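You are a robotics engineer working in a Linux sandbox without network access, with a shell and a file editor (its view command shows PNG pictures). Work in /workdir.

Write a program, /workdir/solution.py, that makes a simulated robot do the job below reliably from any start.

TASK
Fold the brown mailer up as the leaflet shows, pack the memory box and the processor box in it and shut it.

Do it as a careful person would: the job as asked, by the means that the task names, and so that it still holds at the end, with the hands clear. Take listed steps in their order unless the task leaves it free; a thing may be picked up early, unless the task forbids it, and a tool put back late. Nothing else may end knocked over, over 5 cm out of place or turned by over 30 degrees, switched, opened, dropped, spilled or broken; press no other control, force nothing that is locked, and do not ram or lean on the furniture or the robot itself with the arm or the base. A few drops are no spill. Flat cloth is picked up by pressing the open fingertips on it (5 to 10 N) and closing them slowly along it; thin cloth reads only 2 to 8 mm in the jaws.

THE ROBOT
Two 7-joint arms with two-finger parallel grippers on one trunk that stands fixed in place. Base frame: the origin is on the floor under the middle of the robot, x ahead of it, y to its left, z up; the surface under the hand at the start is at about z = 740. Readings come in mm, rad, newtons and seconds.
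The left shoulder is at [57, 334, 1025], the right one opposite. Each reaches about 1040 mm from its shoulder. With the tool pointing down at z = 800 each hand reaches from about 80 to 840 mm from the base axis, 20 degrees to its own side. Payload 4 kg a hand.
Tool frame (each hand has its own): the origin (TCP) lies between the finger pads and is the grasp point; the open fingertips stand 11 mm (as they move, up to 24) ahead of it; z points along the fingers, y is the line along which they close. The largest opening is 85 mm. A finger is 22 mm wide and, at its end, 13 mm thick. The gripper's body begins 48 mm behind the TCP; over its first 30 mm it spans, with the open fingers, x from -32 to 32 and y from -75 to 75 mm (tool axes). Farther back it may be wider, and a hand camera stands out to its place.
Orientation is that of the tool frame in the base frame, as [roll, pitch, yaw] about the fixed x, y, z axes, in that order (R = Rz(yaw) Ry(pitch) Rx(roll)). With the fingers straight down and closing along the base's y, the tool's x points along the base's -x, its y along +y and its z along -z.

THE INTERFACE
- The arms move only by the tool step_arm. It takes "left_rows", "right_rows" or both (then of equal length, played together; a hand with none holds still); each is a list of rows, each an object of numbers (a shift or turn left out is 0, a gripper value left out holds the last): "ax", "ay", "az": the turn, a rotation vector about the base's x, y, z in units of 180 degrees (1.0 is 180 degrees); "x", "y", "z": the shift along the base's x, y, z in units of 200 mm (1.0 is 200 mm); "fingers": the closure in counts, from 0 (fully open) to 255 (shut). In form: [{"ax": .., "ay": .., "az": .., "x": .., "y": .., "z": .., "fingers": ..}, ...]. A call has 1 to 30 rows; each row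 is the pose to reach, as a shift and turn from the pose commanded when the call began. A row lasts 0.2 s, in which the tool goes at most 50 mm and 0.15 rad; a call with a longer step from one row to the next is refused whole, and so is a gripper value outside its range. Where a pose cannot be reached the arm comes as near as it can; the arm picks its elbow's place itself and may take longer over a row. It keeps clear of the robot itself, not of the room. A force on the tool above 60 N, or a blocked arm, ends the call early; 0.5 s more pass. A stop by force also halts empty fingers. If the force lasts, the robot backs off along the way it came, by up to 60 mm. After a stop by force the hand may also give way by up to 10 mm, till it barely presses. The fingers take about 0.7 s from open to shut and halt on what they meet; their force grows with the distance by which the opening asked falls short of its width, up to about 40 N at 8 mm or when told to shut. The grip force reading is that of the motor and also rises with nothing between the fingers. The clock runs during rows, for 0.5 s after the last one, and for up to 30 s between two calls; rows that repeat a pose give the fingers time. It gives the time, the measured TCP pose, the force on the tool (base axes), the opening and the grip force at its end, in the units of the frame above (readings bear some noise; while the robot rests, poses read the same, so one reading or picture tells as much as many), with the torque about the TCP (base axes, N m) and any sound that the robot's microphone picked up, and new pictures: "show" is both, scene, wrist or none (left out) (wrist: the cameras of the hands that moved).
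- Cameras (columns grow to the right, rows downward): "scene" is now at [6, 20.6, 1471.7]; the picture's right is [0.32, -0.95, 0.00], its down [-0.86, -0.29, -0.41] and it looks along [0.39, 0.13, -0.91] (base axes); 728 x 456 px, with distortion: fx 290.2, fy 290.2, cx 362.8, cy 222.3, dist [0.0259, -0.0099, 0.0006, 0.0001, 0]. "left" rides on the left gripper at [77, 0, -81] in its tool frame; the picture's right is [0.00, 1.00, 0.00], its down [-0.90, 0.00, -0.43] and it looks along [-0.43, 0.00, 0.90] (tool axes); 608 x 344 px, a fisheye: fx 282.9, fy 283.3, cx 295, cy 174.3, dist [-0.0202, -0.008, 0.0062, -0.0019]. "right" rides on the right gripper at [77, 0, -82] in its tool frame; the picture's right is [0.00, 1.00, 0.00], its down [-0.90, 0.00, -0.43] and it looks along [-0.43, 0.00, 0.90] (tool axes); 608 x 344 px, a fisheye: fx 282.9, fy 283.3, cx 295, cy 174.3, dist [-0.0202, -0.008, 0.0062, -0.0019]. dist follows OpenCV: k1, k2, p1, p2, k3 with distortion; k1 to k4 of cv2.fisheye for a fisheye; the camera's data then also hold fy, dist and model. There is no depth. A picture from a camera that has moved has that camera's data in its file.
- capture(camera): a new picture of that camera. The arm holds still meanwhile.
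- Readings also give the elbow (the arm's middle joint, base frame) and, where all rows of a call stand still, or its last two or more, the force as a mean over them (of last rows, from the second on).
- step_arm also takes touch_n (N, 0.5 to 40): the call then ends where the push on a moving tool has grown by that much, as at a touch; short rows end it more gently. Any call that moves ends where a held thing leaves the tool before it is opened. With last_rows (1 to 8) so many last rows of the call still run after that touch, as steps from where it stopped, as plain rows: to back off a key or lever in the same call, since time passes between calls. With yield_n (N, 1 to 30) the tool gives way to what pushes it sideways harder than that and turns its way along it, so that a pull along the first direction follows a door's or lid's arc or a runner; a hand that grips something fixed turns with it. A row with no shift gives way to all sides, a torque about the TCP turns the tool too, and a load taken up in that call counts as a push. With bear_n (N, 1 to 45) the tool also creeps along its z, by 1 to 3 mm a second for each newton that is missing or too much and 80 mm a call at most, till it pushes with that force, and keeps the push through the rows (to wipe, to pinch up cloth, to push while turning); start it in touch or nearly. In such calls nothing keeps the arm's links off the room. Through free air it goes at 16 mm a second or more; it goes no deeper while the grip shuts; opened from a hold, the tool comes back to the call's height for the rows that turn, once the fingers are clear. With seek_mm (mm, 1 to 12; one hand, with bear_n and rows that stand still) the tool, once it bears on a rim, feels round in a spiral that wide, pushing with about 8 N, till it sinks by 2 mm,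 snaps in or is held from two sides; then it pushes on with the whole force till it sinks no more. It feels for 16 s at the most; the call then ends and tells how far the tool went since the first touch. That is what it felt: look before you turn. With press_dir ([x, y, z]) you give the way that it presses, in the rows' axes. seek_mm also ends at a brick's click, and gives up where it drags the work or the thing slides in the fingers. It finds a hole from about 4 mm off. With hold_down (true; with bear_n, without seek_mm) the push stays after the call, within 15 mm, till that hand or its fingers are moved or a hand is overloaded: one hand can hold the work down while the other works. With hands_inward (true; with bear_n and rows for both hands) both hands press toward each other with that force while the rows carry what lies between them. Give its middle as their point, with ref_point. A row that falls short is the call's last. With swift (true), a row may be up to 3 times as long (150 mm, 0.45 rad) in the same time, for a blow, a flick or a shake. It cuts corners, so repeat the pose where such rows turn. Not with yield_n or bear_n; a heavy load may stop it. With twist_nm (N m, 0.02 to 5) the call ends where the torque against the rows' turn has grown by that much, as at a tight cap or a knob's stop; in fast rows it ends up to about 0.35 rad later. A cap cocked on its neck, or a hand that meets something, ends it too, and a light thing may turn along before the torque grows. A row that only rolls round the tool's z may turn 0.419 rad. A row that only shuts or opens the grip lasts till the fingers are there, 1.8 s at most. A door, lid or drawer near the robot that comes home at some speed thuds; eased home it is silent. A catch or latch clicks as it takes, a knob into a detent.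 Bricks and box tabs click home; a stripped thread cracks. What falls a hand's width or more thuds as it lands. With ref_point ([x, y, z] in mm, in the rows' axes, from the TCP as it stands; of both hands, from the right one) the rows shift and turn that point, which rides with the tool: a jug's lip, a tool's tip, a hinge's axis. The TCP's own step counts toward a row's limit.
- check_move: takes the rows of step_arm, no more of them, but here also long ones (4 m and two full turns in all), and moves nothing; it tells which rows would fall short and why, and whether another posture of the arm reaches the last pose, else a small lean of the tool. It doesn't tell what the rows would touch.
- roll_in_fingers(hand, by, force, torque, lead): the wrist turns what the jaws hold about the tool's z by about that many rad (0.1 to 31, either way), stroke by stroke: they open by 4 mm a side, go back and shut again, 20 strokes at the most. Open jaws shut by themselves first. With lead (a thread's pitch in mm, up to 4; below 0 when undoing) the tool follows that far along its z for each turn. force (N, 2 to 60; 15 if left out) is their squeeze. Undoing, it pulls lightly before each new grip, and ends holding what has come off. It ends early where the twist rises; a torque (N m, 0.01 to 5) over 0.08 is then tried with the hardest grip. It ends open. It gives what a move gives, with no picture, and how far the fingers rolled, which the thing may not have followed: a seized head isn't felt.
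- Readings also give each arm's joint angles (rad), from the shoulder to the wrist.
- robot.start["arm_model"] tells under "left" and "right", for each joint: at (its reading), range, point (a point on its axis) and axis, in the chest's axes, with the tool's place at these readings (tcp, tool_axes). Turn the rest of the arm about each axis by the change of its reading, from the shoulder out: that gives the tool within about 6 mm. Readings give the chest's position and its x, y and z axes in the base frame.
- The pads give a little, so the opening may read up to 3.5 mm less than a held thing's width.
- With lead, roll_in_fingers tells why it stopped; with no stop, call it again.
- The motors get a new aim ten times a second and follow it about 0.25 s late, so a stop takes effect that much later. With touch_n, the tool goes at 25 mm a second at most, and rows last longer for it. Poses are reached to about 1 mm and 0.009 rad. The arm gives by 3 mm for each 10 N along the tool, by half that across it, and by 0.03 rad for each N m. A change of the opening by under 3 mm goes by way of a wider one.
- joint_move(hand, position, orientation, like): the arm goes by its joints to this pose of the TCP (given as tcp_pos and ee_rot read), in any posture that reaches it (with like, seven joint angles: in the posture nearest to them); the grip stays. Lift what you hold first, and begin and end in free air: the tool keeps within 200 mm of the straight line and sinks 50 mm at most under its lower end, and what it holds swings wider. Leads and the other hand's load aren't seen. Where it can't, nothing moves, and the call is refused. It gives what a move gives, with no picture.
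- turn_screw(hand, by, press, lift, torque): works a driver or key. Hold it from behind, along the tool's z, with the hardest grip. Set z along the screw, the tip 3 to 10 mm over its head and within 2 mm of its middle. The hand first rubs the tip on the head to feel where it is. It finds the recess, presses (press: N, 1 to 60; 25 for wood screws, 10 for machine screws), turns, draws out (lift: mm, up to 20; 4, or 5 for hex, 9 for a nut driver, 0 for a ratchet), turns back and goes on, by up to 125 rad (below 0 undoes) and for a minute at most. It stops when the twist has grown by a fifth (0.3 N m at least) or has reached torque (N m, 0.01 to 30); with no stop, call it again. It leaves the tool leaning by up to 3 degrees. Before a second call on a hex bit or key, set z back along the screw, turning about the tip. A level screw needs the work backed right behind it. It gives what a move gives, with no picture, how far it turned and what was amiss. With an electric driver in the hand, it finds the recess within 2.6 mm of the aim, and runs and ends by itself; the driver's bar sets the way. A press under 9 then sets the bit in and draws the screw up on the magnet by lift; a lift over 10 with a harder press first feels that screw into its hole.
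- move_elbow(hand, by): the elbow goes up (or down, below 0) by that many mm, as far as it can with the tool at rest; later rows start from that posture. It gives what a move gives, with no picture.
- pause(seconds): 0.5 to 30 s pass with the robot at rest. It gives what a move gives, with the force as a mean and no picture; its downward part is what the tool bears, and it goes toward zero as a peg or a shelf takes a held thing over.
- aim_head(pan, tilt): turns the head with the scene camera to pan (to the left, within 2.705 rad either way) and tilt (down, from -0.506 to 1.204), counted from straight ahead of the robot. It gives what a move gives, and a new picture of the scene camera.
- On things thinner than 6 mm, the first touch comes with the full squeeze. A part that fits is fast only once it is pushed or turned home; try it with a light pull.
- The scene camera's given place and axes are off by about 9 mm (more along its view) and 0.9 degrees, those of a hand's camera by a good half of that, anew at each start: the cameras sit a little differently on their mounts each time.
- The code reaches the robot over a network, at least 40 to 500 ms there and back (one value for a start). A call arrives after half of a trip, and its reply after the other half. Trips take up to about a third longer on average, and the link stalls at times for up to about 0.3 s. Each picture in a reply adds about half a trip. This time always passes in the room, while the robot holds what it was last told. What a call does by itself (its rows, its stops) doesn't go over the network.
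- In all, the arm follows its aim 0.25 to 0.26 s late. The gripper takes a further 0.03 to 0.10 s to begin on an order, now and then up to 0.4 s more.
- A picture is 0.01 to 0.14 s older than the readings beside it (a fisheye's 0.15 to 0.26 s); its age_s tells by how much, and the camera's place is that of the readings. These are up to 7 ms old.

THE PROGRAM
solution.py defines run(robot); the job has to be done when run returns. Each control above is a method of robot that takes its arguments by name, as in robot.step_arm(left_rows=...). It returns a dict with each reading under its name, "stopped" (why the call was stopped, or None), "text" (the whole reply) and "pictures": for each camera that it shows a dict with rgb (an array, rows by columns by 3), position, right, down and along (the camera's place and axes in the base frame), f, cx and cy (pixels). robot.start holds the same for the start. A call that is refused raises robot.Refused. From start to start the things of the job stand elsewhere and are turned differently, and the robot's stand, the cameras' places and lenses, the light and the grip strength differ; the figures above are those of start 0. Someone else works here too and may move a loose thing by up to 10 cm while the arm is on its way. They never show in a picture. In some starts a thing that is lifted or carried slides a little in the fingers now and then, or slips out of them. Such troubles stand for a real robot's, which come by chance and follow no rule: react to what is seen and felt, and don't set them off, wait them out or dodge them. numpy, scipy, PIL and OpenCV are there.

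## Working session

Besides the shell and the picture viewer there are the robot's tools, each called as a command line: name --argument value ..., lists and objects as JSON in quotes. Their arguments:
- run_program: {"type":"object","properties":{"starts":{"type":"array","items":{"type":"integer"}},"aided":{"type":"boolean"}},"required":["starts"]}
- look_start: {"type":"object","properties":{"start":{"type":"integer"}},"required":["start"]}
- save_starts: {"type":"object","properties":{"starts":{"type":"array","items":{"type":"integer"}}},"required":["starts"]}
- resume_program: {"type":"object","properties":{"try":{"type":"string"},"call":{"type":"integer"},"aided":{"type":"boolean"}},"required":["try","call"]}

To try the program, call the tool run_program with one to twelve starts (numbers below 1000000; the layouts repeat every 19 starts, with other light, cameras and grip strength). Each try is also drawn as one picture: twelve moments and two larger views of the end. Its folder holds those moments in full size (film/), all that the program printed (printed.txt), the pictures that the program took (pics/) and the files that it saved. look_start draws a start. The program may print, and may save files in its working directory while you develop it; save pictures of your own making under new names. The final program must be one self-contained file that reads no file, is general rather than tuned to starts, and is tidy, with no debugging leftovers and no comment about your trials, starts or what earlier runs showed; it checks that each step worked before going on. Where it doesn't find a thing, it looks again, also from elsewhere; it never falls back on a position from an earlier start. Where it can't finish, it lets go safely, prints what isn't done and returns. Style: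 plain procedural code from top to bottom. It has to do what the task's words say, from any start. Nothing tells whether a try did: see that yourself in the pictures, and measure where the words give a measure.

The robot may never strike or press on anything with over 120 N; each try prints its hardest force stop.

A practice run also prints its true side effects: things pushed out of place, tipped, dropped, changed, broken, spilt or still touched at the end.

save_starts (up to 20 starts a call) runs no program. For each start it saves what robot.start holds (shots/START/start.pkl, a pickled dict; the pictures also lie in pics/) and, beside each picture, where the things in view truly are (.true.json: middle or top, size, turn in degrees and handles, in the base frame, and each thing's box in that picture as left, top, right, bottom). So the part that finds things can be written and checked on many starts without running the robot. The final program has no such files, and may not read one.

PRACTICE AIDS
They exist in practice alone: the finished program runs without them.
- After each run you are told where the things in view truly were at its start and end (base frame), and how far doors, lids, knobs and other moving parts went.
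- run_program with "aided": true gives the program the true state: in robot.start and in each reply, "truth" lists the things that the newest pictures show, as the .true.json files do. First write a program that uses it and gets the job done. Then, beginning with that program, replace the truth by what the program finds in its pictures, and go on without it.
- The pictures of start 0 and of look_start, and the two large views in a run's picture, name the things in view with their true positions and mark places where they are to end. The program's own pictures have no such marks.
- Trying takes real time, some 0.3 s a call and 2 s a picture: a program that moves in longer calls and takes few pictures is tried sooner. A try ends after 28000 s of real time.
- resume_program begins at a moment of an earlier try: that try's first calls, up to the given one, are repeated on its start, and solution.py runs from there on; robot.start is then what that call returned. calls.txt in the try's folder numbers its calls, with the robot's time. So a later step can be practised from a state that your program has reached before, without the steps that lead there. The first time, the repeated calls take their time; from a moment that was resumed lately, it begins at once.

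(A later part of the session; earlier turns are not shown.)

```bash
cd /workdir; cat src/4_fold.py; cat dev/m.sh dev/v.sh dev/p.py dev/sub.py; nproc; free -g
```

```text
# ---------------------------------------------------------------- turning the blank

SPOTS = [(175, 0), (-175, 0), (114, 0), (-114, 0), (100, -78), (-100, -78), (100, 78), (-100, 78),
         (45, -76), (-45, -76), (50, 170), (-50, 170), (0, 228), (0, 150), (0, -20)]


def place_about(pivot, yaw):
    return np.r_[(pivot - yawed(yaw) @ PIVOT)[:2], yaw]


def stroke_places(target):
    """Places for one stroke: the blank first slides to the target, then turns by 75 degrees at most.

    The stroke goes a little too far, since the fingers give and creep."""
    start, end = to_base(PIVOT), to_base(PIVOT, target)
    end = end + 3.5 * (end - start) / max(length(end - start), 3.5)
    rest = wrap(target[2] - now.place[2])
    rest = 1.25 * rest + 2 * np.sign(rest) if abs(rest) > 3 else 0
    by = rest / np.ceil(max(abs(rest), 1) / 75)
    slide = [place_about(start + (end - start) * t, now.place[2])
             for t in np.linspace(0, 1, int(length(end - start) / 12) + 2)]
    return slide + [place_about(end, now.place[2] + by * t) for t in np.linspace(0, 1, int(abs(by) / 4) + 2)[1:]]


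def on_spot(hand, spot, place, w):
    return at((*spot, w), yawed(-place[2]) @ leaning(0, -24 * SIDE[hand], V * SIDE[hand]), HEEL, SHUT, place)


def spots_for(places, spots):
    """The two spots that keep the hands farthest apart, within reach and over the table during a stroke."""
    tracks = np.array([to_base([(u, v, 0) for u, v in spots], place) for place in places])
    good = (tracks[:, :, 0].min(0) > now.back - 385) & (tracks[:, :, 0].max(0) < now.back - 65)
    left, right = (good & [all(265 < length(wrist(hand, on_spot(hand, spot, place, 0))) < 705 for place in places)
                           for spot in spots] for hand in HANDS)
    apart = (tracks[:, :, None, 1] - tracks[:, None, :, 1]).min(0) * (left[:, None] & right[None, :])
    if apart.max() < 120:
        raise Trouble('the blank lies where the hands cannot draw it')
    return {hand: spots[k] for hand, k in zip(HANDS, np.unravel_index(np.argmax(apart), apart.shape))}


def drag_blank(target, choice):
    """One stroke with both fingertips pressed on the blank."""
    places = stroke_places(target)
    spots = spots_for(places, choice)
    mark('spots', spots, places[-1])  #dev
    play({hand: over(hand, on_spot(hand, spots[hand], places[0], 8), 90) for hand in HANDS})
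    depth = dict.fromkeys(HANDS, -1.0)
    for _ in range(4):
        play({hand: route(hand, [on_spot(hand, spots[hand], places[0], depth[hand])], 3) for hand in HANDS})
        if all(7 < force(hand)[2] < 16 for hand in HANDS):
            break
        depth = {hand: depth[hand] - 0.3 * (11 - force(hand)[2]) for hand in HANDS}
    play({hand: [on_spot(hand, spots[hand], place, depth[hand]) for place in places + places[-1:]] for hand in HANDS})
    play({hand: route(hand, [on_spot(hand, spots[hand], places[-1], 10),
                             at((0, -110 * SIDE[hand], 130), leaning(0, -24 * SIDE[hand], V * SIDE[hand]), HEEL, SHUT,
                                (*to_base((*spots[hand], 0), places[-1])[:2], 0))]) for hand in HANDS})
    now.place = places[-1]


def leaflet_foot(picture):
    """How far ahead the table is clear behind the place for folding."""
    cells = grid((500, -205), (900, -65), 2, now.table)
    pixels = project(picture, cells)
    clear = (sample(picture['warmth'], pixels) < 0.21) | (sample(outline_mask(picture, model(now.place, now.angles)[0]), pixels) > 0)
    clear = cv2.morphologyEx(np.uint8(clear), cv2.MORPH_OPEN, np.ones((3, 7)))
    return float(np.median((clear * cells[..., 0]).max(0)))


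def feel_table():
    """Measures the table's height by a touch on the blank."""
    come_down('right', at((0, 0, 26), outward('right', 0), fingers=SHUT), 90)
    touched = move('right', [at((0, 0, -15), outward('right', 0))], 4, 0, touch_n=2)
    height = fingertip('right')[2] - 2
    move('right', [at((0, 0, 120), outward('right', 0))], 45, 0)
    mark('table', height)  #dev
    if not touched or height > 10:
        raise Trouble('the table is not where it was expected')
    now.table += height


def lay_out():
    """Brings the blank to the place for folding, with its lid away from the robot."""
    now.back = leaflet_foot(find_blank())
    target = vec(np.clip(now.back - 306, 324, 470), -125, -90)
    mark('target', now.back, target)  #dev
    clear_the_way(target)
    for _ in range(12):
        off = to_base(PIVOT) - to_base(PIVOT, target)
        if abs(wrap(now.place[2] - target[2])) < 4 and abs(off[0]) < 5 and abs(off[1]) < 12:
            now.place[2] = wrap(now.place[2])
            return
        drag_blank(target, SPOTS)
        find_blank()
    raise Trouble('the blank could not be drawn into place')


# ---------------------------------------------------------------- walls

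SET_TIME = 9           # seconds for which a crease is held over, so that it springs back less


def aside(hand, out=150, w=130, lean=42):
    """Takes a hand to where its camera sees the whole mailer."""
    come_down(hand, at((SIDE[hand] * out, -15, w), outward(hand, lean), fingers=SHUT), 100)


def watch(hand, expected=None, out=150):
    aside(hand, out)
    look(hand, expected)


def steady(hand, point, lean, newtons):
    """Holds the mailer down with one hand, and makes sure with the other that it lies where it did."""
    for _ in range(3):
        before = now.place
        hold(hand, point, lean, newtons, 100)
        watch(OTHER[hand])
        if length(now.place[:2] - before[:2]) < 8:
            return
    raise Trouble('the mailer does not stay in its place')


def raise_edge(hand, edge, inward, width, reach, angle, lean=0):
    """Presses the fingertip against the edge of a panel that lies at a low angle and draws it up by friction,
    then gets a lower hold and pushes the panel over, till the finger is reach mm short of the crease."""
    tool = leaning(lean, 0, inward if inward[0] else -V)
    face = (NOSE if tool[:, 0] @ inward > 0 else HEEL) + 7.5 * np.sign(lean) * np.sign(-tool[2, 1]) * V
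    come_down(hand, at(edge - 5 * inward + 4 * UP, tool, face, SHUT), 90)
    if move(hand, [shifted(hand, -8 * UP)], 2, 0, touch_n=2):
        expect(fingertip(hand, face)[2] < 2.5, 'the %s hand met something beside the mailer' % hand)
    else:
        move(hand, [at(edge - 5 * inward, tool, face)])
    start = now.aim[hand]
    for first, last in [(0, 30), (8, 54)] if angle < 10 else [(min(angle, 35), 56)]:
        arc = first + (last - first) * np.linspace(0, 1, 10) ** 1.5
        step = (10 + width * (1 - cos(first))) * inward
        for _ in range(6):
            move(hand, [shifted(hand, step)], 3, 3)
            push = -force(hand) @ inward
            push -= 0.7 * max(force(hand)[2], 0) * (push < 5)
            if 5.5 < push < 11:
                break
            step = np.clip((8 - push) * 0.65, -5, 5) * inward
        expect((fingertip(hand, face) - edge) @ inward < 12 + width * (1 - cos(first + 15)),
               'the %s hand missed the edge of the card' % hand)
        pressed = to_mailer(now.aim[hand][0] + now.aim[hand][1] @ face)
        move(hand, [at(pressed + width * (UP * (sin(a) - sin(arc[0])) - inward * (cos(a) - cos(arc[0]))), tool, face)
                    for a in arc[1:]], rest=0)
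        mark('arc')  #dev
        if first == 0:
            move(hand, [raised(start, 24), start], 9, 1)
    move(hand, [at(edge + (width - reach) * inward + 27 * UP, tool, face)], 5, 1, touch_n=11)
    mark('raised')  #dev
    move(hand, [at(edge - 10 * inward + 40 * UP, tool, face), at(edge - 10 * inward + 80 * UP, tool, face)], 20, 0)


def raise_front_wall():
    steady('right', (25, 20, 2), 40, 37)
    raise_edge('left', vec(-30, -106.7, 0), V, 55.6, -5, now.angles['front'])
    watch('left', {'front': 48})
    expect(now.angles['front'] > 35, 'the front wall could not be raised')


def raise_flap():
    aside('right')
    steady('left', (-25, 20, 2), 40, 37)
    raise_edge('right', vec(10, 258, 0), -V, 51.3, -8, now.angles['flap'], 10)
    watch('right', {'flap': 50})
    expect(now.angles['flap'] > 35, 'the flap could not be raised')


def flap_pinched(wall, fingers=None):
    """Where the fingers hold the upright flap when the lid and the back wall stand at an angle."""
    reach = 155.6 + min(1.5, wall / 40)
    return at((10, 51.1 + reach * cos(wall), 9 + reach * sin(wall)), leaning(0, 0, -U), fingers=fingers)


def fold_back_wall():
    """Carries the flap over the mailer, which takes the lid and the back wall along."""
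    steady('left', (-134, -2, 2), 38, 39)
    come_down('right', flap_pinched(0, closure(80)), 90)
    grip('right', SHUT)
    expect(gap('right') > 1, 'the flap could not be gripped')
    move('right', [flap_pinched(wall) for wall in list(range(10, 151, 10)) + [156, 161]], 20)
    mark('back over')  #dev
    wait(SET_TIME)
    move('right', [flap_pinched(wall) for wall in (150, 135, 120, 105, 94, 88)], 20)
    grip('right', closure(34))
    move('right', [shifted('right', 10 * UP), shifted('right', 75 * UP)], 30, 0)
    move('right', [at((150, 20, 220), outward('right', 30), fingers=SHUT)], 45, 0)
    watch('right', {'back': 83, 'lid': 6, 'flap': -17, 'left back ear': -6, 'right back ear': -6})
    expect(now.angles['back'] > 70, 'the back wall did not stay up')


def make_room():
    """Slides the mailer away from the robot, into the room that the lid has left."""
    if now.place[0] < 390:
        let_up('left')
        drag_blank(vec(435, *now.place[1:]), SPOTS[:2])
        watch('right')


def fold_front_wall():
    hold_for_side('left')
    tool = leaning(0, 0, -V)
    come_down('left', at((-30, -115, 28), tool, fingers=SHUT), 100)
    move('left', [at((-30, v, w), tool) for v, w in ((-80, 34), (-62, 40), (-42, 41), (-28, 32), (-24, 24), (-23, 21))])
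    mark('front over')  #dev
    wait(SET_TIME)
    move('left', [at((-30, v, w), tool) for v, w in ((-24, 24), (-28, 32), (-42, 41), (-70, 42), (-85, 90))], 15, 0)
    watch('left', {'front': 89, 'left front ear': -11, 'right front ear': -11})
    expect(now.angles['front'] > 70, 'the front wall did not stay up')


def hold_for_side(hand):
    """Holds the mailer down with the other hand, so that this one can work on its own side."""
    if OTHER[hand] not in now.holding:
        if hand == 'right':
            steady('left', (-24, -8, 2), 28, 30)
        elif now.angles['right outer'] > 45:
            steady('right', (64, -8, 55), 76, 35)
        else:
            steady('right', (132, 0, 2), 38, 39)


def fold_ears(hand):
    side = SIDE[hand]
    hold_for_side(hand)
    for end in (-1, 1):
        def spot(u, inside):
            swing = 20 * np.clip((20 - inside) / 45, 0, 1) * (end < 0)
            return at((side * u, end * (52 - inside), 15),
                      leaning(side * 62 * cos(swing), 62 * sin(swing), -vec(side * cos(swing), sin(swing), 0)), fingers=SHUT)

        if end < 0:
            come_down(hand, spot(122, -42), 75)
        else:
            move(hand, [spot(145, 28), spot(145, -32), spot(122, -34)], 30, 0)
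        move(hand, [spot(*p) for p in ((122, -15), (118, 5), (106, 21), (90, 29), (76, 30), (62, 26))])
        mark('ear over')  #dev
        wait(SET_TIME)
        move(hand, [spot(90, 29), spot(130, 29)], 20, 0)
    move(hand, [at((side * 175, 0, 70), outward(hand, 50))], 30, 0)
    ears = hand + ' front ear', hand + ' back ear'
    watch(hand, {'front': 83, 'back': 81, **dict.fromkeys(ears, 87)})
    expect(min(now.angles[ear] for ear in ears) > 55, 'the %s ears did not stay in' % hand)


def raise_inner_wall(hand):
    side = SIDE[hand]
    hold_for_side(hand)
    raise_edge(hand, vec(side * 203.3, 0, 0), -side * U, 57, 15, now.angles[hand + ' inner'])
    now.angles[hand + ' top'] = 5
    watch(hand, {hand + ' inner': 27}, 235)
    expect(now.angles[hand + ' inner'] + now.angles[hand + ' top'] > 22, 'the %s side could not be raised' % hand)


def lay_side_wall(hand):
    """Gets under the raised inner wall, stands the side wall up and lays the inner wall over the box.

    A side wall that is half up already is pushed on its outside."""
    def on_arc(radius, a):
        return at((SIDE[hand] * (85.7 + radius * cos(a)), -0.06 * a, 1 + radius * sin(a)),
                  outward(hand, np.interp(a, [35, 85], [40, 20]), -a / 20), NOSE, SHUT)

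    if now.angles[hand + ' outer'] < 40:
        come_down(hand, on_arc(127.5, 7.9), 60)
        arc = [on_arc(78, a) for a in (13, *range(20, 101, 10))]
    else:
        come_down(hand, on_arc(90, 20), 100)
        arc = [on_arc(53, a) for a in range(30, 91, 10)]
    move(hand, arc + [in_box(hand, *spot, HEEL) for spot in ((63, 71, 20), (57, 63, 28), (56, 59, 30))], rest=1)
    mark('laid')  #dev


def in_box(hand, out, w, lean=0, corner=TIP):
    return at((SIDE[hand] * out, -6, w), outward(hand, lean, -5), corner)


def roll_side_wall(hand):
    """Rolls the inner wall down inside and pushes it against the ears."""
    move(hand, [in_box(hand, *spot, HEEL) for spot in ((52, 52, 28), (51, 45, 25), (51, 36, 15), (53, 30, 5))], 7)
    move(hand, [in_box(hand, out, 27) for out in (51, 58, 66, 72)], 7)
    mark('pushed')  #dev


def press_side_wall(hand, newtons):
    """Presses on the wall's top with the ledge of the finger, till its tab clicks into the slot."""
    for w in (21, 18, 15, 11, 7, 3):
        if now.clicked:
            return
        move(hand, [in_box(hand, 72, w)], 3)
        if force(hand)[2] > newtons:
            return


def on_ears(w, width):
    return at((-78, 1, w), outward('left', 80), vec(-11, 0, tip_reach(width)), closure(width))


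def square_walls():
    """Draws the front and back walls upright by their left ears, with jaws that close as they press on them."""
    come_down('left', on_ears(62, 46), 90)
    play({'left': [on_ears(57, 46), on_ears(54, 46)] + [on_ears(53 - 0.7 * k - 0.02 * k * k, 46 - 3.1 * k)
                                                        for k in (*range(15), 14, 14)]})
    mark('squared')  #dev


def fold_side_wall(hand):
    hold_for_side(hand)
    now.clicked = False
    lay_side_wall(hand)
    if hand == 'right':
        let_up('left', 90)
        hold('left', (-130, -12, 2), 35, 35)
    roll_side_wall(hand)
    for attempt in range(6):
        if hand == 'right' and attempt % 3 == 0:
            press_side_wall(hand, 10)
            mark('ledge')  #dev
            square_walls()
        press_side_wall(hand, 20 + 3 * attempt)
        mark('pressed', now.clicked)  #dev
        if now.clicked:
            break
    move(hand, [in_box(hand, 70, 27), in_box(hand, 55, 40), in_box(hand, 55, 100)], 15)
    hold(hand, (SIDE[hand] * 64, -8, 55), 76, 35, 100)
    mark('top held', now.clicked)  #dev
    watch('left', {hand + ' outer': 90, hand + ' top': 95, hand + ' inner': 85})
    expect(now.clicked and now.angles[hand + ' outer'] > 80, 'the %s side wall did not lock' % hand)
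#!/bin/bash
# m.sh run_start from-stage [exclude pattern] [width]
sed -n "/STAGE $2/,\$p" /workdir/runs/${1/_/_start}/log.txt | grep -E "^## |lick|thud" | grep -vE "${3:- box | spots }" | sed -e 's/  */ /g' -e 's/^## //' -e 's/,74[12]|/|/' -E -e 's/ [LR][fb]e=(8[6-9]|9[01])\b//g' -e 's/ [LR](ow=(89|90|91)|wt=9[4-7]|iw=8[34])\b//g' | cut -c1-${4:-200}
#!/bin/bash
# v.sh [run number] [width] [grep -v pattern]: marks of a run call
n=${1:-$(ls /workdir/runs | tail -1 | cut -c1-3)}
for d in /workdir/runs/${n}_*/; do echo "=== $d $(date +%H:%M)"; grep -E "^##|lick|thud|reach|kept clear|limit|left the|blocked" $d/log.txt | grep -vE "${3:-look scene}" | cut -c1-${2:-230} | sed -e 's/  */ /g' -e 's/^## //' -e 's/,741|/|/'; tail -1 $d/printed.txt | cut -c1-200; done
#!/usr/bin/env python3
"""p.py run_start [-c cols] [-s scale] [-crop l,t,r,b] call numbers: montage of saved shots"""
import sys,glob,pickle
from PIL import Image, ImageDraw
a=sys.argv[1:]; run=None; cols=2; sc=1; crop=None; ims=[]
while a:
    x=a.pop(0)
    if x=='-c': cols=int(a.pop(0))
    elif x=='-s': sc=float(a.pop(0))
    elif x=='-crop': crop=tuple(int(v) for v in a.pop(0).split(',')) if a[0]!='no' else (a.pop(0) and None)
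    elif '_' in x: run='/workdir/runs/'+x.replace('_','_start')
    else:
        d=pickle.load(open(run+'/shot_%03d.pkl'%int(x),'rb'))
        for n,p in d['pictures'].items():
            im=Image.fromarray(p['rgb'])
            if crop and n=='scene': im=im.crop(crop); k=608/im.width; im=im.resize((608,int(im.height*k)),Image.LANCZOS)
            im=im.resize((int(im.width*sc),int(im.height*sc)),Image.LANCZOS); ImageDraw.Draw(im).text((3,3),run[-12:]+' '+x+' '+n,fill=(255,255,0)); ims.append(im)
w=max(i.width for i in ims); h=max(i.height for i in ims); cols=min(cols,len(ims))
M=Image.new('RGB',(w*cols,h*((len(ims)+cols-1)//cols)))
for k,i in enumerate(ims): M.paste(i,((k%cols)*w,(k//cols)*h))
M.save('/workdir/tmp/a.png')
def sub(f,a,b,n=1):
    s=open(f).read(); assert s.count(a)>=1,(f,a); open(f,'w').write(s.replace(a,b) if n==0 else s.replace(a,b,n))
M,S,B,F,C=['/workdir/src/'+x for x in ('1_motion.py','2_see.py','3_boxes.py','4_fold.py','5_close.py')]
SH='/workdir/src/shim.py'
def redef(f,name,new):
    import re
    s=open(f).read(); m=re.search(r'^def %s\(.*?(?=^\S|\Z)'%name,s[0:].replace('\r',''),re.S|re.M)
    i=s.index('\ndef %s('%name)+1; m=re.search(r'\n\n\n(?=\S)',s[i:]); j=i+m.start()+1 if m else len(s)
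    open(f,'w').write(s[:i]+new.strip('\n')+'\n'+s[j:] if new.strip() else s[:i]+s[j+2:])
2
               total        used        free      shared  buff/cache   available
Mem:               3           0           3           0           0           3
Swap:              0           0           0
```

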